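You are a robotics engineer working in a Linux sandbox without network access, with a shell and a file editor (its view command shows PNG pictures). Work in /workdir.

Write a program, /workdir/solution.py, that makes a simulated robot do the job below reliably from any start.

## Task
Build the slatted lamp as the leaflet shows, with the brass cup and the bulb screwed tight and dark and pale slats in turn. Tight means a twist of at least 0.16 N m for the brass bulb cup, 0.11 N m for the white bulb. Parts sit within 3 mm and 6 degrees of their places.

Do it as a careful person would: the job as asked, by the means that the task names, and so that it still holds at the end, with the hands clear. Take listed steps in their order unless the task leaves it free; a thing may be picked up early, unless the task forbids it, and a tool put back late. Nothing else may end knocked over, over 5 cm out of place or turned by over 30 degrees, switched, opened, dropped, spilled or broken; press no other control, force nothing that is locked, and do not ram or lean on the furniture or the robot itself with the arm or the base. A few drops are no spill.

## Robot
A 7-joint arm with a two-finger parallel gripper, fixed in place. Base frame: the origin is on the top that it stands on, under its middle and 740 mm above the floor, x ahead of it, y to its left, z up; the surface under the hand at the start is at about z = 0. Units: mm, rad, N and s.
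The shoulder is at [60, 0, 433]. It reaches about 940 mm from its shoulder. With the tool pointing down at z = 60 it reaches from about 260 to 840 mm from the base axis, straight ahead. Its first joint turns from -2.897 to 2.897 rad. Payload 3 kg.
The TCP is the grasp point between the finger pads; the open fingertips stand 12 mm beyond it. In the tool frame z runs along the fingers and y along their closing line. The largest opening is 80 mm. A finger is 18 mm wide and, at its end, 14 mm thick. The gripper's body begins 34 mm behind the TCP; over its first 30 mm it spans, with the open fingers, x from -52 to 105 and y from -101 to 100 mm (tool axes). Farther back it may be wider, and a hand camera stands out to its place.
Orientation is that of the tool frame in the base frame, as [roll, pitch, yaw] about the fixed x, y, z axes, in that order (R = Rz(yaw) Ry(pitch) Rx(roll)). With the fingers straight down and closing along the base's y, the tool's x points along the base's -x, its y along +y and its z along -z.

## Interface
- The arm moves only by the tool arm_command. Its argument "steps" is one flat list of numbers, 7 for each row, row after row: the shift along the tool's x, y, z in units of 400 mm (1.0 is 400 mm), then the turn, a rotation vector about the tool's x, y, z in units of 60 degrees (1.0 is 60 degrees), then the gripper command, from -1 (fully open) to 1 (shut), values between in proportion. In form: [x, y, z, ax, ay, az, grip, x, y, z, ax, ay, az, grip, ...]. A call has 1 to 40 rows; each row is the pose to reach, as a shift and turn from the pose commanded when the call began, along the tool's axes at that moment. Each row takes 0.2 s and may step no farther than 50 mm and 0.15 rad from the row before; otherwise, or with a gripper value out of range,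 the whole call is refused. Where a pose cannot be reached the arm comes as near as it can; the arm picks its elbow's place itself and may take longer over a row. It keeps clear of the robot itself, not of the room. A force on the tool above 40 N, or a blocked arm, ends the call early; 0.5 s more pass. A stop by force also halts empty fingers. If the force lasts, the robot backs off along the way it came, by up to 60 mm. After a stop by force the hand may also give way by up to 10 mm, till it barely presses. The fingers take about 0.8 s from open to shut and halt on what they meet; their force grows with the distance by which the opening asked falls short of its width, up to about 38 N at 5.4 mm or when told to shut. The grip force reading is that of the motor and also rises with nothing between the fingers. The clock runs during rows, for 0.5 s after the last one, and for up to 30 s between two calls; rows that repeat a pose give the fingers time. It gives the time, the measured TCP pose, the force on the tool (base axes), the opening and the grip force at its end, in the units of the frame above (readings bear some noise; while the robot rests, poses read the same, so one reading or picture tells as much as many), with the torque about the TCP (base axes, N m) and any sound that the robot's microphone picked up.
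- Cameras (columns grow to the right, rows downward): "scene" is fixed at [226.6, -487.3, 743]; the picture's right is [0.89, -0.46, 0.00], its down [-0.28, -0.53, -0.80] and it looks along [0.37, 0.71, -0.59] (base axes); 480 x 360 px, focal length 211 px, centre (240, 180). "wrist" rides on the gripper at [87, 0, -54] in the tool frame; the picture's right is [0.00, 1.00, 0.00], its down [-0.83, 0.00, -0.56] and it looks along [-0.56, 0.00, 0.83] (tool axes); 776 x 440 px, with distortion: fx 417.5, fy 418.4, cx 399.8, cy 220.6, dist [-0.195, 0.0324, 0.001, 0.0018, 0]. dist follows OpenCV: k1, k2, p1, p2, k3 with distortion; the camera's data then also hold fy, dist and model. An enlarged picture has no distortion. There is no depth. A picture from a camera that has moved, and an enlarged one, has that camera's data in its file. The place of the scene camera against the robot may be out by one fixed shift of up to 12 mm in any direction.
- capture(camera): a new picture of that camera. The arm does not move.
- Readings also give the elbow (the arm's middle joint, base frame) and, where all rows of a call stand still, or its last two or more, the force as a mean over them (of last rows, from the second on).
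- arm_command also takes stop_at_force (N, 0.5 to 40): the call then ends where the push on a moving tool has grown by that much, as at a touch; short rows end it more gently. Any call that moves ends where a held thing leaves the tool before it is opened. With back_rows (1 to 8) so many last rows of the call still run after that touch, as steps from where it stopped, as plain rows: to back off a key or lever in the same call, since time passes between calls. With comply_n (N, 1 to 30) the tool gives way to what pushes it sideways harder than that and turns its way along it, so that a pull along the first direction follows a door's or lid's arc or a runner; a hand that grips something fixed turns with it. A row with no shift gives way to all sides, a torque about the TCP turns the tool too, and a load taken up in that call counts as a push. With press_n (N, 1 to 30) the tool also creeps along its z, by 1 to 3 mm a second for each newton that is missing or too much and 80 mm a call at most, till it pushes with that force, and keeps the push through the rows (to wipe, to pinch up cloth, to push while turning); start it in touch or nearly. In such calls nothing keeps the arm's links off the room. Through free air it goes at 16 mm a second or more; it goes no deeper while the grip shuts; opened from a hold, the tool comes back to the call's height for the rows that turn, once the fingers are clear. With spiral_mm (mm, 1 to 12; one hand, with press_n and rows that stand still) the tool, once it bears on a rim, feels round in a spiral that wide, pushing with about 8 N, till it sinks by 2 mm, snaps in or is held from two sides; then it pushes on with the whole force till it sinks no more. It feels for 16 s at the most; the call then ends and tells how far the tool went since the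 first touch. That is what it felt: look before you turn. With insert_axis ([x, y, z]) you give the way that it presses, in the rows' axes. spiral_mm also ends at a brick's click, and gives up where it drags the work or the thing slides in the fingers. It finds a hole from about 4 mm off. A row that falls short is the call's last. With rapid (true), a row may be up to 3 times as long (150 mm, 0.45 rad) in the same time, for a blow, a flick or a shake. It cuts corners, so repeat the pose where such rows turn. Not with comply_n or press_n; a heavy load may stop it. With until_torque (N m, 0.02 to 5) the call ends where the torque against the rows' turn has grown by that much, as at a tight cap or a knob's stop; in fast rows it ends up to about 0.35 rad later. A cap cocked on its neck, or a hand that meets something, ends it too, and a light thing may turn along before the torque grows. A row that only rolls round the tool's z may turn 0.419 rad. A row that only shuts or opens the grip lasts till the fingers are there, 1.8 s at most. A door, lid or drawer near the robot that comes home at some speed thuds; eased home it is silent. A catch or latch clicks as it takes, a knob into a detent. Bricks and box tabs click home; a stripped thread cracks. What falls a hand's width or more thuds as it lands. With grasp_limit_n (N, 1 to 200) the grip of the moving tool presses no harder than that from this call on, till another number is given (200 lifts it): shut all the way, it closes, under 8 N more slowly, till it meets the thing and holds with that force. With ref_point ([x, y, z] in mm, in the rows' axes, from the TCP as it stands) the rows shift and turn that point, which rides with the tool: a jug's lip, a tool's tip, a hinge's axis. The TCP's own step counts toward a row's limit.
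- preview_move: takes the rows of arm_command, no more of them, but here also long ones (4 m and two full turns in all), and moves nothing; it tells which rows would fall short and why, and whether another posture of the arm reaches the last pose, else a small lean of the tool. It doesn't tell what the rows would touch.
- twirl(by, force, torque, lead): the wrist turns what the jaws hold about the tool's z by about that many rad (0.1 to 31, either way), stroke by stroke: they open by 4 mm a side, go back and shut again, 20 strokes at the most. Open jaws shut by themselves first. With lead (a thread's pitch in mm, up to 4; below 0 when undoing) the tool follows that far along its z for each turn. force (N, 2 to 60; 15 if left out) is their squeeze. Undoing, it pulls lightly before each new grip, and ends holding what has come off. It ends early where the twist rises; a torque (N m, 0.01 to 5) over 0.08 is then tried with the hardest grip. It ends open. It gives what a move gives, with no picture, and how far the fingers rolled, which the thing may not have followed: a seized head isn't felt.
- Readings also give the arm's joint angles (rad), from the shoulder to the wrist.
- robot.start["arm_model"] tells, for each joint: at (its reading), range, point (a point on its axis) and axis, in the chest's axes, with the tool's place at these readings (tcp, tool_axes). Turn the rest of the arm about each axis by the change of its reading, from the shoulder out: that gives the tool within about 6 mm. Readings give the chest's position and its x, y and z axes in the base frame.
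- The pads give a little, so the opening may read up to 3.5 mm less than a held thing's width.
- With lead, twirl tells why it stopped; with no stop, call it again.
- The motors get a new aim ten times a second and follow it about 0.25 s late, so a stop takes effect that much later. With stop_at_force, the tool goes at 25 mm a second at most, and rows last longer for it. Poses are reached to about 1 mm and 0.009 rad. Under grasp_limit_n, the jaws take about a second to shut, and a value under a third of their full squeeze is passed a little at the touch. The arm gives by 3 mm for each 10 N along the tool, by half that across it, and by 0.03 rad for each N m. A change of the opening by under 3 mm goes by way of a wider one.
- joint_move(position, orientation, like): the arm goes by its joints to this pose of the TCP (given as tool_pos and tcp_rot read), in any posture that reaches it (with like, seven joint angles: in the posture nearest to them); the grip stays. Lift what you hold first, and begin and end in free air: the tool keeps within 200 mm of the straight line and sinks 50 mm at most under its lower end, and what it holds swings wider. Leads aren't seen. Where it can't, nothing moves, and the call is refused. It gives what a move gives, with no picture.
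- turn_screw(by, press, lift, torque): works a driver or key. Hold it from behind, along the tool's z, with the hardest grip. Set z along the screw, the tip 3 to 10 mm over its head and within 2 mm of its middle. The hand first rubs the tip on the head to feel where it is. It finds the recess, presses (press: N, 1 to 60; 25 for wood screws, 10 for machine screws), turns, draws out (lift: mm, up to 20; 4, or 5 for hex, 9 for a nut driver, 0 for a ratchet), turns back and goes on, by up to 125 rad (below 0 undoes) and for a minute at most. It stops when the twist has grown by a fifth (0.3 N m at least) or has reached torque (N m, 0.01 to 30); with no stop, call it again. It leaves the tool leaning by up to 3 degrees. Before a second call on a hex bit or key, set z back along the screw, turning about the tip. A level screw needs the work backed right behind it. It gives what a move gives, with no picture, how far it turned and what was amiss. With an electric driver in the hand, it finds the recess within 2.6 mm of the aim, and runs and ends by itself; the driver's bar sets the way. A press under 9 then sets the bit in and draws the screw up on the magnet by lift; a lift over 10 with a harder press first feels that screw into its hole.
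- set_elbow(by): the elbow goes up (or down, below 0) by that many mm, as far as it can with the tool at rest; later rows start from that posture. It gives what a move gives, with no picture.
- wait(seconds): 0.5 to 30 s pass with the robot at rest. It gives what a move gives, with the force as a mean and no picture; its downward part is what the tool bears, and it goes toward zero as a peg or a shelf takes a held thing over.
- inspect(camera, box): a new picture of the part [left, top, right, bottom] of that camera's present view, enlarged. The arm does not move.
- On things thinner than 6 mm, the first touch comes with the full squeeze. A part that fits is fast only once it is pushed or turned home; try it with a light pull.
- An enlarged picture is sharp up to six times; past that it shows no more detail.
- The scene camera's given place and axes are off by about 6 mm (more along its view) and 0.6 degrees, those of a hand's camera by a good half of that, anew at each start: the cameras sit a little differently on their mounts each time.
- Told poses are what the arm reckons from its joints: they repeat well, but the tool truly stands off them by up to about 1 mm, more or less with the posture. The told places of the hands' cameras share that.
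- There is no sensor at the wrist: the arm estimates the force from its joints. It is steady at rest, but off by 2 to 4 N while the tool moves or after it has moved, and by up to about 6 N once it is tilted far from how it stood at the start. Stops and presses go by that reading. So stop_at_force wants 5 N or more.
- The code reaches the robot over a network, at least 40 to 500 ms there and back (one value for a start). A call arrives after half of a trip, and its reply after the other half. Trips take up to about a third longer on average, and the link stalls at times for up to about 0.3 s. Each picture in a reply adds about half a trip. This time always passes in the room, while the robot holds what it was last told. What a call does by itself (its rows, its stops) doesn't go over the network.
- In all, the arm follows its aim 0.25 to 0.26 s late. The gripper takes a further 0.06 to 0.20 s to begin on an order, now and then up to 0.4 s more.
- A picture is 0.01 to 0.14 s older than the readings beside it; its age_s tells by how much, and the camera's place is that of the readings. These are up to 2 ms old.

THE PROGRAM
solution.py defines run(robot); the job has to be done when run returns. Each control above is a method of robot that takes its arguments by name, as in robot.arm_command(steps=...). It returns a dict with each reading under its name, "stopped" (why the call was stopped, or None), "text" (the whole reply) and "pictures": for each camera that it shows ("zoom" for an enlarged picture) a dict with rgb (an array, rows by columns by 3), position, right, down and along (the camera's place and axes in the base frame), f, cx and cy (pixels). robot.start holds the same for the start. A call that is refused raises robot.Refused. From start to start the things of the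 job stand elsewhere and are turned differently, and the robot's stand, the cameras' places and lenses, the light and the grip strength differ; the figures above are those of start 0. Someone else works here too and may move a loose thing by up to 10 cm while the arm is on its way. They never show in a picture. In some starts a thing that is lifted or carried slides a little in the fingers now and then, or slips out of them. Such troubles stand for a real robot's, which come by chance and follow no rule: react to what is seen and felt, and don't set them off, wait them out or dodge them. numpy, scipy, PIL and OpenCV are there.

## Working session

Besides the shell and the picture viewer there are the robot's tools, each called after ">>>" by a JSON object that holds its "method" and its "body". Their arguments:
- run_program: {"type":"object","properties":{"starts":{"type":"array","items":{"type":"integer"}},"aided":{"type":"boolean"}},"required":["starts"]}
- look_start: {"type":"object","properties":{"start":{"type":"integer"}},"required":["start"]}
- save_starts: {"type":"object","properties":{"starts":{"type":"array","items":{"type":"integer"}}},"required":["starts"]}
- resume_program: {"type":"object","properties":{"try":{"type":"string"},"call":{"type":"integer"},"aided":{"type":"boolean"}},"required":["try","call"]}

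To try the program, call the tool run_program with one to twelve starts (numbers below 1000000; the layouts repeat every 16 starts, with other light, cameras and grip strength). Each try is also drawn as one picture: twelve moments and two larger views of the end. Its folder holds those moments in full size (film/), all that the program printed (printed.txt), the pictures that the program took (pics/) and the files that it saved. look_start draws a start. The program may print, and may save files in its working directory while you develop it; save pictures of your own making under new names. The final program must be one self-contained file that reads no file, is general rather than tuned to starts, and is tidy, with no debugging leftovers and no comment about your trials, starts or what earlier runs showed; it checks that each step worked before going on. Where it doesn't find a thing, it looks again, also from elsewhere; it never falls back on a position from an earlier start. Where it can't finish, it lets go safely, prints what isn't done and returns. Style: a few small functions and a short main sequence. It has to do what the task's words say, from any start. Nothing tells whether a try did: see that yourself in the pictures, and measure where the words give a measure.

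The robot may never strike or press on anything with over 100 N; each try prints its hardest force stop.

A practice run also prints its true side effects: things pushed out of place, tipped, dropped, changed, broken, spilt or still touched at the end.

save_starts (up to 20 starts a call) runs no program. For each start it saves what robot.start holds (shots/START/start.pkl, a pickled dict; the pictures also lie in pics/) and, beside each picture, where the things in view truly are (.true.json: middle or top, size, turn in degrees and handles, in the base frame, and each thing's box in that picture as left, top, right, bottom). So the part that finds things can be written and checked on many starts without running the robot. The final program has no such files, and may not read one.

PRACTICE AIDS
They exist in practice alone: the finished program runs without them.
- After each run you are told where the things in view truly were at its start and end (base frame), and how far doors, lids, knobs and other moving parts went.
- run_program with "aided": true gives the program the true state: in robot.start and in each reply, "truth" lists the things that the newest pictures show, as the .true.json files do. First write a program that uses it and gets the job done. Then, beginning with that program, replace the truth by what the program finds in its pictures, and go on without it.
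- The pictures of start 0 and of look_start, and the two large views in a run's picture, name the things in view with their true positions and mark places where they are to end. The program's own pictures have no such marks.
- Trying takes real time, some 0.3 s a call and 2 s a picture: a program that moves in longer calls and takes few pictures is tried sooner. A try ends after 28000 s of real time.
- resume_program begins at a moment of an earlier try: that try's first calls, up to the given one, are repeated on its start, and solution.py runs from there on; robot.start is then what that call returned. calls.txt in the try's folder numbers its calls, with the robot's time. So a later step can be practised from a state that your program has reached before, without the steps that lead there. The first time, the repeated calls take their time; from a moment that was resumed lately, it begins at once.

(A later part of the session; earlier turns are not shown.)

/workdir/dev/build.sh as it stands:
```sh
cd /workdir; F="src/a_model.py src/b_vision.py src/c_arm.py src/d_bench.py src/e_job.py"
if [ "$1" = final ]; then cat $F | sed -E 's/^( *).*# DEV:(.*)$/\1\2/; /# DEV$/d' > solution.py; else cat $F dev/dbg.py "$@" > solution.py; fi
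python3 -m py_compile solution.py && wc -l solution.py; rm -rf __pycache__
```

```bash
cd /workdir; cat src/c_arm.py; sed -n 1,150p src/d_bench.py
```

```text
# ---------------------------------------------------------------- moving

class Mishap(Exception):
    """A step did not work out."""


class Missing(Exception):
    """A thing can't be found."""


def astray(part, text='is not where it was'):
    """Marks part as one to be looked for, and gives the mishap to raise."""
    part.lost = True
    return Mishap(f'the {part.name} {text}')


def climb(tool, height):
    """Waypoints straight up from tool to that height, leaning where the arm is folded or stretched too far."""
    azimuth, reach, z, side, inward, roll = to_polar(tool)
    if height < z + 25:
        return [tool]
    if reach < 335:
        inward = max(inward, min((335 - reach) / 250, .7))
    if reach > 765:
        inward = min(inward, (765 - reach) / 210)
    return [from_polar(azimuth, reach, level, side, inward, roll) for level in (z + 25, height)]


class Arm:
    """Moves the hand among known solids."""

    def __init__(self, robot):
        self.robot, self.reply, self.chain = robot, robot.start, Chain(robot.start)
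        self.opening = robot.start['width']   # as asked for; zero while gripping
        self.held = self.least_width = None   # the part in the hand, and the opening under which it is gone
        self.hold = self.usual_hold = None    # its pose in the tool frame: as last seen, and as expected

    @property
    def tool(self):
        pose = shift(*self.reply['tool_pos'])
        pose[:3, :3] = Rotation.from_euler('xyz', self.reply['tcp_rot']).as_matrix()
        return pose

    def rows(self, poses):
        moves = inv(self.tool) @ poses
        grip = np.full(len(moves), np.clip(1 - self.opening / 40, -1, 1))
        return np.column_stack([moves[:, :3, 3] / 400, rotvec(moves) / (np.pi / 3), grip]).ravel().tolist()

    def command(self, poses, **options):
        self.reply = self.robot.arm_command(steps=self.rows(poses), **options)
        if self.held:
            self.held.pose = self.tool @ self.hold
            if self.reply['width'] < self.least_width:
                part, self.held = self.held, None
                part.pose = shift(*part.centre[:2])
                raise astray(part, 'has left the fingers')

    def move(self, *waypoints, step=42, **options):
        """Goes through the waypoints; tells whether it got to the last one without a stop."""
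        poses = route([self.tool, *waypoints], step)
        for start in range(0, len(poses), 20):
            self.command(poses[start:start + 20], **options)
            if self.reply['stopped'] or 'out of reach' in self.reply['text']:
                return False
        return True

    def sink(self, depth):
        """Goes straight down, gently, and stops at a touch."""
        self.move(shift(z=-depth) @ self.tool, step=3.5, stop_at_force=10)

    def feel(self):
        """Presses down lightly, and feels round for the hole."""
        self.command(np.array([self.tool] * 3), press_n=8, spiral_mm=3, insert_axis=(-self.tool[2, :3]).tolist())

    def grip(self, opening):
        self.opening = opening
        self.command(self.tool[None])
        return self.reply['width']

    def reaches(self, waypoints):
        steps = self.rows(route([self.tool, *waypoints], step=130)[:40])
        return 'short' not in self.robot.preview_move(steps=steps)['text']

    def costs(self, tools, opening, solids, spared=(), load=None):
        """How awkward each tool pose is; infinite where it is out of reach or touches something.

        The fingers and the load's points (in the tool frame) may touch the spared solids and the table,
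        and the fingers whatever lies right under them.
        """
        angles, joints, axes, reached = self.chain.solve(tools)
        forearm = joints[:, 4, None] + np.linspace(0, .6, 4)[:, None] * (joints[:, 3] - joints[:, 4])[:, None]
        blade = forearm[:, :3] + 80 * axes[:, 5, None]   # the forearm passes the wrist on one side
        body, tips = apply(tools, HAND[:, :3]), fingers(opening)
        gaps = [distance(forearm, solids) - 72, distance(blade, solids) - 52, body[..., 2] - HAND[:, 3],
                distance(body, [*solids, *spared]) - HAND[:, 3],
                distance(apply(tools, tips[:, :3]) + 3 * UP, solids) - tips[:, 3]]
        if load is not None:
            gaps += [distance(apply(tools, load), solids), apply(tools, load)[..., 2]]
        gap = np.hstack(gaps).min(1)
        strain = 30 * np.maximum(angles[:, 3] - 2.9, 0) + 8 * np.maximum(.8 - angles[:, 3], 0)
        strain += np.interp(np.abs(angles[:, 6] + .6), (1.5, 2.55, 3), (0, 1, 8)) + np.abs(angles[:, 4])
        strain += 15 * np.maximum(.35 - norm(angles[:, [1, 5]], axis=1), 0)   # with both straight, the arm wanders
        strain += (angles[:, 5] < .2) * np.maximum(72 - distance(apply(tools, WRIST), solids).min(1), 0) / 6
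        return np.where(reached & (gap > 2), strain + (np.maximum(25 - gap, 0) / 8) ** 2, np.inf)

    def way(self, goal, solids, lowest=0):
        """Waypoints up, across at no less than the lowest height, and down to goal; None if all are blocked."""
        start, ways = self.tool, []
        azimuth, *_, roll = (to_polar(start) + to_polar(goal)) / 2
        eased = from_polar(*to_polar(start)[:3], roll=np.clip(to_polar(start)[5], -1.8, 3.3))
        for rise in (0, 50, 110, 180, 280):
            height = max(start[2, 3], goal[2, 3], lowest) + rise
            up, down = climb(start, height), climb(goal, height)[::-1]
            ways.append([*up, *down, goal])
            ways.append([up[0], climb(eased, height)[-1], from_polar(azimuth, 420, height, roll=roll), *down, goal])
        routes = [route([start, *way], step=25) for way in ways]
        load = apply(self.hold, self.held.skin) if self.held else None
        costs = self.costs(np.concatenate(routes), self.reply['width'], solids, load=load) + .3
        totals = [part[1:].sum() for part in np.split(costs, np.cumsum([len(poses) for poses in routes])[:-1])]
        return ways[np.argmin(totals)] if np.isfinite(min(totals)) else None

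    def travel(self, goal, solids, lowest=0, then=()):
        """Goes to goal through free air, if there is a way and the poses after it are in reach too."""
        self.raise_elbow()
        way = self.way(goal, solids, lowest)
        if way is None or not self.reaches([*way, *then]):
            return False
        if not self.move(*way):
            raise Mishap('the arm was stopped on its way')
        return True

    def raise_elbow(self):
        angles, joints, _, reached = self.chain.solve(self.tool[None])
        sag = joints[0, 3, 2] - self.reply['elbow'][2]
        if reached[0] and angles[0, 3] < 2.95 and sag > 15:
            self.reply = self.robot.set_elbow(by=float(sag))

    def repose(self, goal):
        """Goes to goal by the joints, ending with the elbow up; tells whether there was a way."""
        try:
            self.reply = self.robot.joint_move(
                position=goal[:3, 3].tolist(), like=self.chain.solve(goal[None])[0][0].tolist(),
                orientation=Rotation.from_matrix(goal[:3, :3]).as_euler('xyz').tolist())
        except self.robot.Refused:
            return False
        return True

    def ready_pose(self):
        return from_polar(np.clip(to_polar(self.tool)[0], -1, 1), 360, 450)

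    def get_ready(self):
        """Goes high over the bench. A forearm caught behind the post comes back between post and shoulder."""
        (azimuth, reach, z, _, _, roll), ready = to_polar(self.tool), self.ready_pose()
        self.move(from_polar(azimuth, reach, max(z, 330), roll=roll))
        if not self.repose(ready) and azimuth > 1.5:
            self.move(from_polar(azimuth, 500, 400, roll=roll), from_polar(3.1, 500, 450, roll=roll))
            self.reply = self.robot.set_elbow(by=200)
            self.move(from_polar(3.1, 130, 680), from_polar(1, 130, 680))
            self.repose(ready)

    def swings_freely(self, goal, solids):
        """Whether the hand is empty and keeps off the solids if it goes to goal by the joints."""
        angles = np.linspace(self.reply['joint angles'], self.chain.solve(goal[None])[0][0], 30)
        hand = np.vstack([HAND, fingers(self.reply['width'])])
        return not self.held and (distance(apply(self.chain.forward(angles)[0], hand[:, :3]), solids) > hand[:, 3] + 5).all()

    def unwind(self, solids):
        """Turns shoulder and wrist back if they have flipped over, as they may when the hand works close to the stand."""
        flipped, ready = np.abs(self.reply['joint angles'])[[2, 4]].max() > 1.6, self.ready_pose()
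        if flipped and (self.travel(ready, solids, 420) or self.swings_freely(ready, solids)):
            ok = self.repose(ready)  # DEV:self.repose(ready)
            print('unwind', ok, self.reply['joint angles'])  # DEV


# ---------------------------------------------------------------- keeping track of things

SLIDE = (4, 4, 0, 0, 0, .08)            # how far off a thing that stands on the bench may be from a guess
TUMBLE = (3, 3, 4, .08, .08, .12)       # and one that has fallen
IN_SLOT = (.7, 1.5, .3, .025, .01, .01)
SETTLED = (2.5, 2.5, .3, .006, .006, .02)
# How a held part may sit: how far it has slid down, its play about that, and how much speaks against it.
STEADY, SWUNG = (0, (.8, .6, 1, 0, .008), 0), (0, (1.5, .6, 2, 0, .05), .35)
SLID = [(slide, (.6, .6, 3, .012, .008), .45) for slide in (5, 10, 15, 20)]
SWINGS = (0, .3, -.2)                   # each sweep of a search looks from other places
FOUND = .06                             # the least score of a true find


class Bench:
    """The workplace as last seen, and the ways to look at it."""

    def __init__(self, robot):
        self.robot, self.arm, self.correction = robot, Arm(robot), shift()
        self.parts = [Part(name) for name in ORDER]
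        self.foot, *_, self.hub, self.cup, self.bulb = self.parts[:8]
        self.slats, self.finger = self.parts[8:], Part('black finger')
        self.rack, self.block, self.leaflet = Part('wooden rack'), Part('maple block'), Part('white leaflet')
        self.foot.mounted, self.foot.done, self.foot.seat = True, True, shift()

    def things(self, *but):
        things = [*self.parts, self.rack, self.block, self.leaflet]
        return [thing for thing in things if thing.pose is not None and thing not in but]

    def lamp(self):
        return [part for part in self.parts if part.mounted]

    def lamp_top(self):
        return max(part.pose[2, 3] + part.height for part in self.lamp())

    def set_lamp(self):
        foot = shift(*self.foot.pose[:2, 3])
        for part in self.lamp():
            part.pose = foot @ part.seat

    def mount(self, *parts):
        for part in parts:
            part.mounted, part.seat = True, shift(*-self.foot.pose[:2, 3]) @ part.pose

    def riders(self, part):
        return self.lamp()[1:] if part is self.foot else []

    def solids(self, *but):
        solids = ROBOT_SOLIDS + [solid for thing in self.things(self.arm.held, *but) for solid in thing.solids()]
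        if self.rack.pose is not None:
            solids.append((self.rack.pose, (-1500, MAT[1, 1] + 10, 0), (1500, 1000, 800), 0))   # the wall
        if self.leaflet.pose is not None:
            solids.append((self.leaflet.pose, (-225, 0, 0), (225, 170, 305), 0))                # its stand
        return solids

    def on_mat(self, points, margin):
        local = apply(inv(self.rack.pose), points)[..., :2]
        return ((local > MAT[0] + margin) & (local < MAT[1] - margin)).all(-1)

    def allowed(self, part, poses):
        """Which poses put part on the bench, neither inside another thing nor in mid-air."""
        axis = apply(poses, np.outer([.3, .5, .7], UP) * min(part.height, 2 * part.middle[2]))
        lowest = apply(poses, part.skin[::3])[..., 2].min(1)
        props = [solid for other in self.things(part, self.leaflet, *self.riders(part)) for solid in other.solids()]
        borne = (lowest < 10) | (distance(np.column_stack([axis[:, 1, :2], lowest]), props + ROBOT_SOLIDS[:1]) < 12)
        free = (distance(axis + 4 * UP, self.solids(part, *self.riders(part))) > 1).all(1) & (lowest > -7)
        return borne & free & (self.rack.pose is None or self.on_mat(axis, 15 if part.round else 30).all(1))

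    # ---- taking pictures

    def view(self, load=None):
        """A picture from where the hand is, with the fingers and the load in the way."""
        hand = [copy(part) for part in (self.finger, self.finger, load) if part]
        for finger, side in zip(hand, (0, np.pi)):
            finger.pose = self.arm.tool @ turn(z=side) @ shift(0, self.arm.reply['width'] / 2 + 9.5) @ turn(x=.13)
        return View(self.robot.capture(camera='wrist')['pictures']['wrist'], hand, self.correction)

    def overview(self, swing):
        """Views of the mat from high up, on a sweep round the shoulder and back."""
        stations = [(azimuth, 1.35) for azimuth in (-1.6, -.9, -.2, .5, 1.2)]
        stations += [(azimuth, -1.35) for azimuth in (1.6, 1, .3, -.4)]
        views = [self.view(self.arm.held) for azimuth, roll in stations
                 if self.arm.travel(from_polar(azimuth + swing, 350, 450, roll=roll), self.solids(), 420)]
        return [view for view in views if view.mat[0] < min(view.mat[0] for view in views) + .05]

    def look_round(self, spot, height=15, swing=0):
        """Views of a spot from nearby, from four directions as different as the room allows."""
        arm, views = self.arm, []
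        yaw, lean = grid(np.arange(12) * np.pi / 6 + swing, [-.25, 0, .15, .3, .6])
        standoff = shift(0, 0, -315) if arm.held else shift(126, 0, -261)
        tools = shift(*spot[:2], height) @ turn(z=yaw) @ turn(y=lean) @ DOWN @ standoff
        costs, sights = arm.costs(tools, 40, self.solids()), tools[:, :3, :3] @ [-.56, 0, .83]
        while len(views) < 4 and np.isfinite(costs).any():
            rolls = np.abs([to_polar(tool)[5] - to_polar(arm.tool)[5] for tool in tools])
            best = np.argmin(costs + .5 * rolls)
            if arm.travel(tools[best], self.solids(), tools[best, 2, 3]):
                views.append(self.view(arm.held))
                costs += 12 * np.maximum(0, .7 - norm(sights - sights[best], axis=1))
            costs[best] = np.inf
        return views

    # ---- finding things

    def locate(self, part, seeds, views, spread, least=FOUND):
        """Searches the views for part near the seeds; returns the score of the find, or zero if there is none."""
        riders = self.riders(part)
        score, pose = search(part, riders, seeds.reshape(-1, 4, 4), views, self.things(part, *riders), spread,
                             self.allowed, tries=12 if part.kind == 'slat' else 3)
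        print('   locate', part.name, round(score, 3), pose is not None and (pose[:3, 3], round(np.degrees(tilt(pose @ DOWN)))))  # DEV
        if score <= least:
            return 0
        part.pose = pose
        return score

    def locate_standing(self, part, views):
        """Searches for part upright: on the mat or, if it is a slat, in a slot, where its edges may be faint."""
        if not part.round:
            slots = np.concatenate([self.rack.pose @ RACK_SLOTS, self.hub.pose @ HUB_SLOTS])
            slots = slots[norm(slots[:, :2, 3] - part.centre[:2], axis=1) < 130]
            return self.locate(part, slots[:, None] @ turn(x=[-.13, 0, .13]), views, IN_SLOT, FOUND / 2)
        spots = blobs(part, views, part.middle[2])[:12]
        x, y, yaw = grid(range(-12, 13, 6), range(-12, 13, 6), np.arange(6 if part is self.hub else 1) * np.pi / 24)
        return self.locate(part, shift(*spots.T[:2])[:, None] @ shift(x, y) @ turn(z=yaw), views, SLIDE)

    def locate_fallen(self, part, views):
        """Searches for part in any attitude, and tries the best find end for end too."""
        if len(views) < 2:
            return 0
        corners = np.array([section(0, *np.ptp(MAT, axis=0) / 2 + width) for width in range(-4, 26, 5)])
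        rim = np.linspace(corners, np.roll(corners, 1, 1), 60).reshape(60, -1, 3)
        for view in views:
            view.discount(self.things(part, self.arm.held, *(other for other in self.parts if other.lost)),
                          apply(self.rack.pose @ shift(*MAT.mean(0)), rim))
        score, solids = self.locate_standing(part, views), self.solids(part, self.rack)
        if score > FOUND and not part.round:
            return score
        seeds = guesses(part, views, lambda points: (distance(points, solids) > 0) & self.on_mat(points, 20))
        score = self.locate(part, seeds, views, TUMBLE, max(1.1 * score, FOUND)) or score
        if score <= FOUND:
            return score
        slide, flip = grid([-10, 0, 10], [0, 1])
        self.locate(part, part.pose @ shift(z=slide + flip * part.height) @ turn(x=flip * np.pi), views, TUMBLE, 1.02 * score)
        if part.kind in ('ball', 'disc', 'spool') and part.pose[2, 2] < 0:
            part.pose = part.pose @ shift(z=part.height) @ turn(x=np.pi)
        centre, axis = part.centre, part.pose[:3, 2]
        if part.round and axis[2] > .99:
            part.pose = shift(*centre) @ turn(*np.cross(axis, UP)) @ shift(*-centre) @ part.pose
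        elif part.round:
            part.pose = part.pose @ turn(z=np.arctan2(part.pose[2, 1], part.pose[2, 0]))
```

```bash
cd /workdir; sed -n 150,302p src/d_bench.py
```

```text
            part.pose = part.pose @ turn(z=np.arctan2(part.pose[2, 1], part.pose[2, 0]))
        lowest = apply(part.pose, part.points)[:, 2].min()
        part.pose = shift(z=-lowest * (lowest < 3)) @ part.pose
        return score

    def locate_rack(self, views):
        """Finds the rack with its slats, and the block, which is fixed to the bench like the rack."""
        spots = blobs(self.rack, views, 35)
        spots = spots[distance(spots, self.solids()) > 30][:5]
        x, y, yaw = grid(np.arange(-96, 97, 12), np.arange(-30, 31, 10), np.arange(30) * np.pi / 30)
        seeds = shift(*spots.T[:2])[:, None] @ turn(z=yaw) @ shift(x, y)
        if not self.locate(self.rack, seeds, views, (6, 6, 0, 0, 0, .05)):
            return
        pose = self.rack.pose @ turn(z=np.pi * (inv(self.rack.pose)[1, 3] > 0))
        self.rack.pose, self.block.pose = pose, pose @ shift(-420, 45)
        for slat, slot in zip(self.slats, pose @ RACK_SLOTS):
            slat.pose = slot
        darkness = []
        for slat in self.slats:
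            points = apply(slat.pose, np.outer(range(50, 111, 10), UP))
            pixels = [(view, view.pixels(points[view.sees(points, self.things(slat))])) for view in views]
            darkness.append(np.mean(np.concatenate(
                [view.read(view.shade('walnut') - view.shade('maple'), some) for view, some in pixels] + [[0]])))
        for slat, slot in zip(self.slats, np.argsort(darkness)[::-1]):
            slat.pose = pose @ RACK_SLOTS[slot]
        print('   darkness', np.round(darkness, 2))  # DEV

    def survey(self):
        """Finds everything on the bench, and learns how the camera sits on the hand."""
        self.arm.get_ready()
        views, rounds = [], self.parts[:8]
        for swing in SWINGS:
            views = views[-9:] + self.overview(swing)
            rough = [Part(part.name, shift(*spot[:2])) for part in rounds for spot in blobs(part, views, part.middle[2])[:1]]
            self.correction = calibrate(rough, views, [], self.correction)
            for part in (self.foot, self.hub, self.rack, *rounds):
                if part.pose is None:
                    self.locate_rack(views) if part is self.rack else self.locate_standing(part, views)
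            if self.rack.pose is not None and self.leaflet.pose is None:
                x, y, yaw = grid(np.arange(-760, 200, 16), np.arange(0, 220, 8), np.arange(-5, 6) / 25)
                seeds = self.rack.pose @ shift(x, y, 2) @ turn(z=yaw) @ turn(x=-np.pi / 6)
                self.locate(self.leaflet, seeds, views, (9, 3, 3, .003, .015, .02))
            missing = [thing for thing in (self.rack, *rounds, self.leaflet) if thing.pose is None]
            if not missing:
                break
        if missing and missing[0] is not self.leaflet:
            raise Missing(f'the {missing[0].name} is nowhere to be seen')
        near = self.look_round(self.foot.centre)
        self.correction = calibrate(rounds, views + near, self.things(), self.correction)
        fit([self.rack, self.block, *self.slats], views + near, self.things(), (2, 2, 0, 0, 0, .01))
        self.take_stock(near)

    def find(self, part):
        """Looks for part round its last place, then all over the bench. Each find is confirmed from nearby."""
        locate, last = self.locate_standing if part is self.foot else self.locate_fallen, part.pose
        self.arm.unwind(self.solids())
        for swing in SWINGS:
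            part.pose, swept = last, False
            for _ in range(4):
                spot = part.centre
                by_lamp = norm((spot - self.foot.centre)[:2]) < 110 and (swing <= 0 or part is self.foot)
                views = self.look_round(spot, self.lamp_top() - 110 if by_lamp else max(spot[2], 15), swing)
                if not locate(part, views):
                    part.pose = last
                    if swept or not locate(part, self.overview(swing)):
                        break
                    swept = True
                elif norm((part.centre - spot)[:2]) < 110:
                    part.lost = False
                    self.set_lamp()
                    return self.take_stock(views, part)
        raise Missing(f'the {part.name} is nowhere to be seen')

    def take_stock(self, views, *but):
        """Checks the foot and the loose parts that the views show well, and marks those that have moved."""
        for part in self.parts:
            if (part is self.foot or not part.mounted) and part not in (self.arm.held, *but):
                others = self.things(part)
                showing = [view for view in views if view.sees(apply(part.pose, part.skin), others).mean() > .4]
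                if len(showing) > 1 and fit([copy(part)], showing, others, SETTLED)[0] < .55:
                    print(astray(part))

    # ---- looking again at what is known

    def look_at(self, part):
        """Refines the pose of a part that is about to be taken, and makes sure that it is at rest."""
        for _ in range(3):
            before, centre = part.pose, part.centre
            match = fit([part], [self.view()], self.things(), SETTLED, shift(*centre))[0]
            print('   look', part.name, round(match, 2), part.centre - centre)  # DEV
            if match < .6:
                break
            if norm(part.centre - centre) < 2:
                return self.set_lamp()
        part.pose = before
        raise astray(part)

    def look_in_hand(self, view, *ways):
        """Refines how the held part sits in the fingers, going by the likeliest of these ways."""
        arm, part = self.arm, self.arm.held
        others, trials = self.things(part), []
        for slide, spread, doubt in ways:
            part.pose = shift(z=-slide) @ arm.tool @ arm.usual_hold
            match = fit([part], [view], others, (*spread, .05 * part.round), levelled(arm.tool))[0]
            trials.append((min(height_match(part, view, others), match + .1) - doubt, doubt, part.pose))
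        score, doubt, part.pose = max(trials, key=lambda trial: trial[0])
        before = arm.tool @ arm.usual_hold  # DEV
        print('slid' if doubt else '   hand', part.name, [round(float(t[0]), 2) for t in trials], (part.pose - before)[:3, 3] @ levelled(arm.tool)[:3, :3], np.degrees(rotvec(part.pose @ inv(before))))  # DEV
        if score < .3:
            raise Mishap(f'the {part.name} has turned in the fingers')
        arm.hold = inv(arm.tool) @ part.pose
        if doubt:
            arm.usual_hold = arm.hold

    def look_at_lamp(self, view, *group):
        """Refines the lamp's pose, then that of a group of its parts, which have play."""
        before, hub, built = self.foot.pose, self.hub, [part for part in self.parts if part.done]
        if sum(len(view.visible(part, self.things(part))[0]) for part in built) < 30:   # it is behind the held hub
            return
        if hub.done and not any(slat.mounted for slat in self.slats):
            trials = [copy(hub) for _ in range(5)]
            for trial, swing in zip(trials, (0, 1, -1, 2, -2)):
                trial.pose = hub.pose @ turn(z=swing * np.pi / 20)
            best = max(trials, key=lambda trial: fit([trial], [view], self.things(hub), (3, 3, 0, 0, 0, .05))[0])
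            hub.pose = hub.pose @ turn(z=rotvec(inv(hub.pose) @ best.pose)[2])
        match = fit(built, [view], self.things(), (3, 3, 0, 0, 0, .02))[0]
        print('   lamp', round(match, 2), (self.foot.pose - before)[:2, 3])  # DEV
        if match < .5 or norm((self.foot.pose - before)[:2, 3]) > 9:
            self.foot.pose = before
            self.set_lamp()
            raise astray(self.foot)
        if group:
            centre = group[0].centre  # DEV
            match = fit(group, [view], self.things(), (.7, .7, 0, 0, 0, .02))[0]  # DEV:fit(group, [view], self.things(), (.7, .7, 0, 0, 0, .02))
            print('   base', round(match, 2), group[0].centre - centre)  # DEV
        self.mount(*built)
        self.set_lamp()

    def height_on_lamp(self, part):
        """Tells how far a part that was put on the lamp stands above its seat; in doubt it looks from all round."""
        views, seen = [self.view()], copy(part)
        self.look_at_lamp(views[0])
        for again in (False, True):
            views, seen.pose = self.look_round(part.centre, part.centre[2]) if again else views, part.pose
            match = fit([seen], views, self.things(part), (.7, .7, 3, 0, 0, .02))[0]
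            print('   seat', part.name, round(match, 2), (inv(part.pose) @ seen.pose)[:3, 3])  # DEV
            if match > .6:
                height = (seen.pose - part.pose)[2, 3]
                part.pose = shift(z=-height) @ seen.pose
                self.mount(part)
                return height
        part.mounted, part.pose = False, shift(*part.centre[:2])
        raise astray(part, 'is not on the lamp')
```

```bash
cd /workdir; sed -n 1,240p src/e_job.py
```

```text
# ---------------------------------------------------------------- the job

LEANS = np.radians(np.arange(-64, 65, 8))
SKEWS = np.radians(np.arange(-75, 91, 15))
ROUND = turn(z=np.arange(24) * np.pi / 12)
HOVER = 45    # how far from a grasp the hand comes in
CLEAR = 14    # how far over a rim a part is lined up
# A slat that leans towards the robot, either way round, with its lower corner just short of the origin.
HOOKS = shift(-2) @ turn(y=np.repeat([-.45, -.6, -.7], 2)) @ shift(9.4, 0, -1) @ turn(z=[0, np.pi] * 3)
NUDGES = [(0, 0), (0, 0), (2, 0), (-2, 0), (0, 1.5), (0, -1.5), (4, 0), (-4, 0), (0, 0)]   # in the levelled tool's axes


def on_lamp(goals):
    return goals[..., 2, 3] > 100


def lean_costs(tools):
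    """The cost of leaning each tool as it does; infinite if it leans too far, ahead or sideways."""
    return np.where((tilt(tools) < 1.15) & (np.abs(tools[..., 2, 1]) < .4), 3 * tilt(tools), np.inf)


def grasps(part, rough=False):
    """Tool poses that hold part, the poses to come from, the widths held and the costs.

    Rough ones are only good for moving a fallen part: they are anywhere along it, and askew.
    """
    sides = ROUND if part.round else ROUND[::6]
    slopes = np.abs((part.pose @ sides)[:, 2, 1])
    sides = sides[slopes < max(.1 if part.round else .3, slopes.min() + .01)]
    holds = np.linspace(8, part.height - 8, int(part.height / 15)) if rough else part.holds
    side, lean, hold, skew = grid(range(len(sides)), LEANS[::1 + rough], holds, SKEWS if rough and len(sides) < 9 else 0)
    frames = levelled(part.pose @ shift(z=hold) @ sides[side])
    outline = part.edges[:, 0]
    floors = {h: apply(part.pose, outline[np.abs(outline[:, 2] - h) < 12.5])[:, 2].min() + 2 for h in holds}
    rise = np.maximum([floors[h] for h in hold] + 12 * np.cos(lean) + 9 * np.abs(np.sin(lean)) - frames[:, 2, 3], 0)
    tools = frames @ shift(z=rise) @ turn(z=skew) @ turn(y=lean) @ DOWN
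    hovers = shift(z=HOVER) @ tools if part.kind in ('slat', 'foot') else tools @ shift(z=-HOVER)
    if rough:
        x, y, z = np.moveaxis(apply(inv(tools) @ part.pose, part.skin), -1, 0)
        widths = 10 * np.ceil(np.max(np.abs(y) * (np.abs(x) < 14) * (z < 16), 1) / 5)
        costs = 4 * np.abs(lean) + 8 * np.abs(skew) + np.abs(hold - part.middle[2]) / 15
        return tools, hovers, widths, np.where((widths > 0) & (widths <= 70), costs, np.inf)
    across = (np.abs(sides[side, 0, 1]) > .5) & (not part.round)
    return tools, hovers, np.where(across, 30, part.width), 8 * np.abs(lean) + 3 * across + np.abs(hold - holds[0]) / 5


class Job(Bench):
    """The steps of the work."""

    def __init__(self, robot):
        super().__init__(robot)
        self.dice, self.whim = np.random.default_rng(0), 0   # after mishaps, grasps are chosen more and more at random

    # ---- where a part can be held, and where it can go

    def reach_costs(self, tools, hovers, openings, touched, absent=()):
        """The cost of each short move from a hover to a tool pose, where the fingers may touch those parts."""
        spared = [solid for part in touched for solid in part.solids()]
        costs = np.zeros(len(tools))
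        for opening in set(openings):
            some = openings == opening
            both = self.arm.costs(np.concatenate([tools[some], hovers[some]]), opening, self.solids(*touched, *absent), spared)
            costs[some] = both.reshape(2, -1).mean(0)
        return costs

    def headroom(self, goals):
        """How far over each goal a part is brought first: over the lamp's top if the goal is on the lamp."""
        return np.where(on_lamp(goals), self.lamp_top() + 2 * CLEAR - goals[:, 2, 3], HOVER)

    def place_costs(self, part, goals, holds, widths):
        """For each hold (row) and goal (column), the cost of putting part there."""
        tools = goals @ inv(holds)[:, None]
        hovers, costs = shift(z=self.headroom(goals)) @ tools, lean_costs(tools)
        some = np.isfinite(costs)
        core = [other for other in self.lamp() if other.round and part is not self.foot]
        costs[some] += self.reach_costs(tools[some], hovers[some], (widths + 8)[some.nonzero()[0]],
                                        core, [part, *self.riders(part)])
        return costs

    def options(self, part, goals, rough=False):
        """The grasps (cost, tool, hover, width) with which part can be put at one of the goals, best first."""
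        tools, hovers, widths, costs = grasps(part, rough)
        holds = inv(tools) @ part.pose
        costs = costs + lean_costs(goals @ inv(holds)[:, None]).min(1, initial=np.inf)
        costs += self.dice.uniform(0, self.whim, len(costs))
        some = np.isfinite(costs)
        costs[some] += self.reach_costs(tools[some], hovers[some], widths[some] + 10, [part])
        best = np.argsort(costs)[:min(16, np.isfinite(costs).sum())]
        costs = costs[best] + self.place_costs(part, goals, holds[best], widths[best]).min(1, initial=np.inf)
        return [(cost, tools[i], hovers[i], widths[i]) for cost, i in sorted(zip(costs, best)) if np.isfinite(cost)]

    def handiness(self, part, goals):
        return min((option[0] for option in self.options(part, goals)), default=np.inf)

    def base(self, part):
        """What part goes onto."""
        return {'slat': self.hub, 'bulb': self.cup}.get(part.kind, self.foot)

    def seats(self, part):
        """The poses at which part is let go on the lamp."""
        base = self.base(part)
        if part.kind == 'slat':
            return self.vacant(base.pose @ HUB_SLOTS[int(part.colour == 'maple')::2])
        height = max(SEATS[part.kind] + THREADS.get(part.kind, [0])[0], 160 - part.holds[0])
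        return shift(*base.pose[:2, 3], height) @ ROUND

    def vacant(self, slots):
        """Both ways round for each slot that has no slat in it or lying over it."""
        solids = [solid for slat in self.slats if slat is not self.arm.held for solid in slat.solids()]
        slots = slots[distance(apply(slots, shift(*grid([-12, 0, 12], 0, [18, 40, 100]))[:, :3, 3]), solids).min(1) > 3]
        return np.concatenate([slots, slots @ turn(z=np.pi)])

    def clearings(self, part):
        """Free places on the mat, as poses; the roomy ones near to part come first."""
        spots = (self.rack.pose @ shift(*grid(np.arange(*MAT[:, 0], 20), np.arange(*MAT[:, 1], 20))))[:, :3, 3]
        solids = self.solids(part, *self.riders(part))
        room = np.minimum(distance(spots + 10 * UP, solids), distance(spots + 80 * UP, ROBOT_SOLIDS) - 80)
        costs = np.maximum(170 - room, 0) + norm(spots - part.centre, axis=1) / 4
        fine = (room > 90) & self.on_mat(spots, 100) & (np.abs(norm(spots - [60, 0, 0], axis=1) - 520) < 160)
        return shift(*spots[fine][np.argsort(costs[fine])].T)

    def ranked(self, part, places, goals):
        """Of sets of poses for part, those from which it can go on to the goals: the handiest ones, and the others."""
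        pose, costs = part.pose, np.zeros(len(places))
        for index, place in enumerate(places):
            part.pose = place[0]
            costs[index] = self.handiness(part, goals)
        part.pose, best = pose, costs < costs.min(initial=np.inf) + 5
        return places[best].reshape(-1, 4, 4), places[np.isfinite(costs) & ~best].reshape(-1, 4, 4)

    def standing_places(self, part):
        """Where part can be put down upright, on its way to the lamp."""
        slots = self.vacant(self.rack.pose @ RACK_SLOTS).reshape(2, -1, 4, 4).swapaxes(0, 1)
        return self.ranked(part, self.clearings(part)[:40:8, None] @ ROUND if part.round else slots, self.seats(part))

    def open_places(self, part, attitudes):
        """Sets of poses with part on the open mat in those attitudes, a set for each of some spots and headings."""
        attitudes = shift(z=-apply(attitudes, part.points)[..., 2].min(1)) @ attitudes
        centred = shift(*-apply(attitudes, part.middle[None])[:, 0, :2].T) @ attitudes
        return (self.clearings(part)[:36:12, None] @ ROUND[::3]).reshape(-1, 1, 4, 4) @ centred

    def lying_places(self, part):
        """Where part can be laid down, to be stood up next. A slat held on edge is let go leaning, to fall flat."""
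        rolls = ROUND[::6] if part.round else turn(z=np.radians([90, 270, 20, 200]))
        goals = np.concatenate([self.seats(part), *(places[::4 if part.round else 1] for places in self.standing_places(part))])
        return self.ranked(part, self.open_places(part, turn(y=np.pi / 2) @ rolls), goals)

    def lamp_fits(self, site):
        """Whether the hand has room all round a lamp at site, and can get at every slat beside it."""
        around = np.concatenate([site @ shift(z=z) @ ROUND[::3] @ DOWN for z in (210, 260, 400)])
        fine = np.isfinite(self.arm.costs(around, 50, self.solids(*self.lamp()))).reshape(3, -1)
        if fine.sum(1).min() < 7 or not 335 < norm(site[:2, 3] - [60, 0]) < 720:
            return False
        solids = [(site, (0, 0, 0), (0, 0, 280), 62), *self.solids(*self.parts)]
        for slat in self.slats:
            tools, hovers, _, costs = grasps(slat)
            costs = self.arm.costs(np.concatenate([tools[costs < 6], hovers[costs < 6]]), 40, solids)
            if not np.isfinite(costs.reshape(2, -1).sum(0)).any():
                return False
        return True

    # ---- picking and placing

    def grasp(self, part, goals, rough=False):
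        """Grips part in a way that suits one of the goals; returns the pose it came from, or None if there is no way."""
        arm = self.arm
        for _, tool, hover, width in self.options(part, goals, rough):
            arm.grip(width + 10)
            if arm.travel(hover, self.solids(), lowest=hover[2, 3] + 40, then=[tool, hover, *climb(hover, 240)]):
                break
        else:
            return None
        hold = inv(tool) @ part.pose
        self.look_at(part)
        tool, hover = part.pose @ inv(hold), part.pose @ inv(hold) @ inv(tool) @ hover
        arm.move(hover)
        if not arm.move(tool, stop_at_force=10):
            arm.move(hover)
            raise astray(part, 'or something else met the fingers too early')
        if not (5 if rough else width - 4) < arm.grip(0) < width + 2:
            print('   width', arm.reply['width'], width)  # DEV
            arm.grip(width + 10)
            arm.move(hover)
            raise astray(part, 'is not between the fingers')
        error = inv(arm.tool) @ tool
        arm.hold = arm.usual_hold = shift(error[0, 3], 0, error[2, 3]) @ turn(y=rotvec(error)[1]) @ hold
        arm.held, arm.least_width = part, 4 if rough else arm.reply['width'] - 4.5
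        return hover

    def pick(self, part, goals, rough=False):
        hover = self.grasp(part, goals, rough)
        if hover is not None:
            self.arm.move(shift(z=8) @ self.arm.tool, hover)
        return hover is not None

    def bring(self, goals):
        """Carries the held part to over the handiest goal, and returns that goal."""
        arm = self.arm
        costs = self.place_costs(arm.held, goals, arm.hold[None], np.array([arm.reply['width']]))[0]
        tools = goals @ inv(arm.hold)
        hovers = shift(z=self.headroom(goals)) @ tools
        for index in np.flatnonzero(np.isfinite(costs)):
            costs[index] += .4 * abs(to_polar(tools[index])[5] - to_polar(arm.tool)[5]) + self.dice.uniform(0, self.whim)
        for index in np.argsort(costs)[:min(6, np.isfinite(costs).sum())]:
            if arm.travel(hovers[index], self.solids(), hovers[index, 2, 3], [tools[index]]):
                return goals[index]
        raise Mishap(f'there is no way to bring the {arm.held.name} to its place')

    def align(self, goal):
        """Shifts the held part to goal, and trims the error that the move leaves."""
        arm = self.arm
        for _ in range(3):
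            if norm((arm.held.pose - goal)[:2, 3]) > .5:
                arm.move(goal @ inv(arm.hold))

    def sight(self, goal, *ways):
        """Looks at the held part, and at the lamp if goal is on it; returns where goal then is."""
        part, view = self.arm.held, self.view()
        if on_lamp(goal):
            self.look_at_lamp(view, self.base(part), *(slat for slat in self.slats if slat.mounted))
            goal = min(self.seats(part), key=lambda seat: norm(seat - goal))
        self.look_in_hand(view, *ways)
        return goal

    def aim(self, goal, height):
        """Brings the held part to that height over goal, till a fresh look shows it there; returns where goal is."""
        arm = self.arm
        for tolerance in (1.2, 1.5, 2.5, 4):
            arm.move(shift(z=height) @ goal @ inv(arm.hold))
            goal = self.sight(goal, STEADY, SWUNG)
            print('   aim', (arm.held.pose - goal)[:3, 3])  # DEV
            if norm((arm.held.pose - goal)[:2, 3]) < tolerance:
                return goal
        raise Mishap(f'the {arm.held.name} does not line up with its place')

    def lower(self, goal, depth):
        """Lowers the held part to goal, that deep in a hole, and returns where goal is.
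```

```bash
cd /workdir; sed -n 240,461p src/e_job.py
```

```text
        If the part lands on the rim, the hand looks again and tries a little to the side.
        """
        arm, part, taken, rim = self.arm, self.arm.held, self.arm.hold, depth
        goal, over = self.sight(goal, STEADY, SWUNG, *SLID), depth + (CLEAR if part.round else 2 * CLEAR)
        for nudge in NUDGES:
            goal = self.aim(goal, over)
            self.align(shift(*levelled(arm.tool)[:2, :2] @ nudge, over) @ goal)
            arm.sink((arm.tool @ taken - goal)[2, 3] + (2 if part.round else 12))
            for _ in range(3):
                if part is self.hub and (part.pose - goal)[2, 3] > 6:   # its tight bore catches on the rod's thread
                    arm.feel()
                    print('feel', (part.pose - goal)[:3, 3])  # DEV
            height = (arm.tool @ taken - goal)[2, 3]
            print('   lower' if nudge is NUDGES[0] and rim is depth else 'nudge', nudge, round(height, 1), arm.reply['wrist_force'])  # DEV
            if height > -6 and (height < rim - depth / 2 or (part.pose - goal)[2, 3] < 3):
                if part.round:   # it may have tipped off the rim instead
                    self.look_in_hand(self.view(), STEADY, SWUNG)
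                return goal
            rim = max(rim, height)
            arm.move(shift(z=max(depth - height, 0) + CLEAR) @ arm.tool)
        raise Mishap(f'the {part.name} does not go in')

    def release(self):
        """Lets go and lifts the hand off."""
        arm = self.arm
        arm.held = None
        arm.grip(arm.reply['width'] + 9)
        arm.move(shift(z=HOVER) @ arm.tool)

    def stand(self, places):
        """Stands the held part at one of the places."""
        part, place = self.arm.held, self.lower(self.bring(places), TENON)
        self.release()
        part.pose = place

    def lay(self, places):
        """Lowers the held part at one of the places till it touches, and leaves it to be looked for."""
        arm, part = self.arm, self.arm.held
        arm.move(self.bring(places) @ inv(arm.hold), stop_at_force=8)
        self.release()
        part.lost = True

    def unload(self):
        """Frees the hand: stands its part somewhere, or else lays it down as it is."""
        part = self.arm.held
        try:
            self.stand(np.concatenate(self.standing_places(part)))
        except Mishap:
            if self.arm.held:
                self.lay(np.concatenate(self.open_places(part, part.pose[None])))

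    # ---- the steps

    def make_room(self):
        """Moves the foot if the lamp can't be built where it stands: low and in one go, as it is heavy for the grip."""
        arm, foot = self.arm, self.foot
        for site in [] if self.lamp_fits(foot.pose) else self.clearings(foot)[:600:3]:
            path = np.linspace(foot.pose, site, int(norm((site - foot.pose)[:2, 3]) / 25) + 2)
            if distance(path[:, :3, 3] + 10 * UP, self.solids(*self.lamp())).min() > 73 and self.lamp_fits(site):
                if self.grasp(foot, site[None]) is not None:
                    tools = path @ inv(arm.hold)
                    arm.move(*shift(z=np.linspace(10, 20, len(path))) @ tools, tools[-1])
                    self.release()
                    self.set_lamp()
                return

    def stand_up(self, part):
        """Moves part to a handier place, upright; tells whether there was a way."""
        for places in self.standing_places(part):
            if self.pick(part, places):
                self.stand(places)
                return True
        return False

    def haul(self, part):
        """Lays part down in the open, held in whatever way the hand can get at it; tells whether there was one."""
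        if self.options(part, self.open_places(part, part.pose[None])[:8, 0], rough=True):
            for places in self.lying_places(part):
                if self.pick(part, places, rough=True):
                    self.lay(places)
                    return True
        return False

    def clear_way(self, part):
        """Moves the standing slat that is nearest to part to a slot farther off; tells whether there was one."""
        slots = self.vacant(self.rack.pose @ RACK_SLOTS)
        gaps = norm(slots[:, :2, 3] - part.centre[:2], axis=1)
        for gap, index in sorted((norm((slat.centre - part.centre)[:2]), i) for i, slat in enumerate(self.slats)):
            slat, places = self.slats[index], slots[gaps > max(gap + 15, gaps.max(initial=0) - 30)]
            if slat is not part and not slat.mounted and gap < 150 and self.pick(slat, places):
                self.stand(places)
                return True
        return False

    def rake(self, part):
        """Draws a far-off part nearer with the corner of a slat in its bore; tells whether there was a way."""
        arm, (azimuth, reach, *_) = self.arm, to_polar(part.pose @ DOWN)
        if part.kind not in BORES or abs(part.pose[2, 2]) < .99 or reach < 800:
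            return False
        hooks = shift(*part.centre[:2], part.height - 5) @ turn(z=azimuth) @ HOOKS
        if not any(self.pick(slat, hooks) for slat in self.slats):
            return False
        hook, centre = self.bring(hooks), part.centre
        self.look_in_hand(self.view(), STEADY, *SLID)
        self.look_at(part)
        tool, pull = shift(*part.centre - centre) @ hook @ inv(arm.hold), (780 - reach) * turn(z=azimuth)[:3, 0]
        arm.move(shift(z=CLEAR) @ tool)
        arm.move(tool, shift(*pull - 2 * UP) @ tool, step=5, stop_at_force=10)
        self.view()  # DEV
        arm.move(shift(z=HOVER) @ arm.tool)
        part.pose, part.lost = shift(*pull) @ part.pose, True
        self.look_in_hand(self.view(), SWUNG)
        self.unload()
        return True

    def fetch(self, parts):
        """Takes the handiest of the parts so that it can go on the lamp, or else makes one of them handier."""
        costs = [self.handiness(part, self.seats(part)) for part in parts]
        if any(self.pick(parts[i], self.seats(parts[i])) for i in np.argsort(costs) if np.isfinite(costs[i])):
            return
        if not any(remedy(part) for remedy in (self.stand_up, self.haul, self.rake, self.clear_way) for part in parts):
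            raise astray(parts[0], 'is out of reach')

    def insert(self):
        """Puts the held part on the lamp and lets go."""
        arm, part = self.arm, self.arm.held
        goal = self.bring(self.seats(part))
        try:
            goal = self.lower(goal, self.lamp_top() - goal[2, 3] if part.round else TENON)
        except Mishap:
            if arm.held:   # what slips out right over its seat may well fall home, and is looked for there first
                raise
        part.lost, part.pose = False, shift(z=SEATS[part.kind] - goal[2, 3]) @ goal
        self.mount(part)
        self.release()

    def screw(self, part, length, pitch, torque):
        """Turns part home, well past the least twist; with less to spare if the whole lamp turns along on the mat."""
        arm, height = self.arm, min(max(self.height_on_lamp(part), 0), length)
        grip = from_polar(*to_polar(part.pose @ DOWN)[:2], SEATS[part.kind] + height + part.holds[0], roll=.6)
        arm.grip(part.width + 10)
        if not (arm.travel(shift(z=HOVER) @ grip, self.solids()) and arm.move(grip, stop_at_force=10)):
            raise Mishap(f'the fingers did not get to the {part.name}')
        for angle, factor in ((18, 1.5), (4, 1.5), (2, 1.3), (2, 1.15)):
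            arm.reply = self.robot.twirl(by=angle, force=20, torque=factor * torque, lead=pitch)
            arm.opening = arm.reply['width']
            print('   twirl', arm.reply['stopped'], arm.reply.get('fingers rolled'), arm.reply.get('heard'), arm.reply['tool_pos'])  # DEV
            if 'twist' in (arm.reply['stopped'] or ''):
                arm.move(shift(z=HOVER) @ arm.tool)
                return
        raise Mishap(f'the {part.name} does not come tight')

    def secure(self, part):
        """Screws part tight if it has a thread, and makes sure that it sits in its place."""
        if part.kind in THREADS:
            self.screw(part, *THREADS[part.kind])
        height = self.height_on_lamp(part)
        if height > 3:
            if part.kind == 'slat':   # it is taken out and put in afresh
                part.mounted, part.pose = False, shift(z=height) @ part.pose
            raise Mishap(f'the {part.name} stands too high')
        part.done = True

    def step(self):
        """Does the next thing that the lamp needs."""
        todo = [part for part in self.parts if not part.done]
        lost, fresh = [part for part in self.parts if part.lost], [part for part in todo if part.mounted]
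        if lost:
            self.find(lost[0])
        elif self.arm.held:
            self.insert()
        elif fresh:
            self.secure(fresh[0])
        else:
            self.arm.unwind(self.solids())
            if not self.hub.mounted:
                self.make_room()
            self.fetch([part for part in todo if part.name == todo[0].name])

    def build(self):
        """Works through the leaflet's steps; gives up after twenty moves in a row that complete no step."""
        arm, idle, upset = self.arm, 0, False
        while not all(part.done for part in self.parts) and idle < 20:
            count = sum(part.done for part in self.parts)
            try:
                if upset:
                    arm.move(*climb(arm.tool, min(arm.tool[2, 3] + 60, 330)))
                    if arm.held and not self.foot.lost:
                        self.unload()
                self.step()
                upset = False
            except (Mishap, self.robot.Refused) as mishap:
                print(mishap)
                upset, self.whim = True, min(2 * self.whim + .5, 8)
            idle += 1
            if sum(part.done for part in self.parts) > count:
                idle = self.whim = 0

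    def leave(self):
        """Sets down what is still in the hand, and takes the hand away."""
        arm = self.arm
        try:
            if arm.held:
                self.unload()
        except Mishap:
            arm.held = None
            arm.sink(arm.tool[2, 3])
            self.release()
        arm.move(*climb(arm.tool, 380))


def run(robot):
    job = Job(robot)
    try:
        job.survey()
        job.build()
    except (Mishap, Missing, robot.Refused) as trouble:
        print(trouble)
    job.leave()
    missing = [part.name for part in job.parts if not part.done]
    print('Not in place: ' + ', '.join(missing) if missing else 'The lamp is built.')
```

```bash
cd /workdir; cp -r src dev/src_049; bash dev/build.sh; tail -5 solution.py
```

```text
1603 solution.py
_run = run
def run(robot):
    try: _run(robot)
    except Exception: print(traceback.format_exc()[-700:])
    pickle.dump(LOG, open('log.pkl', 'wb'))
```

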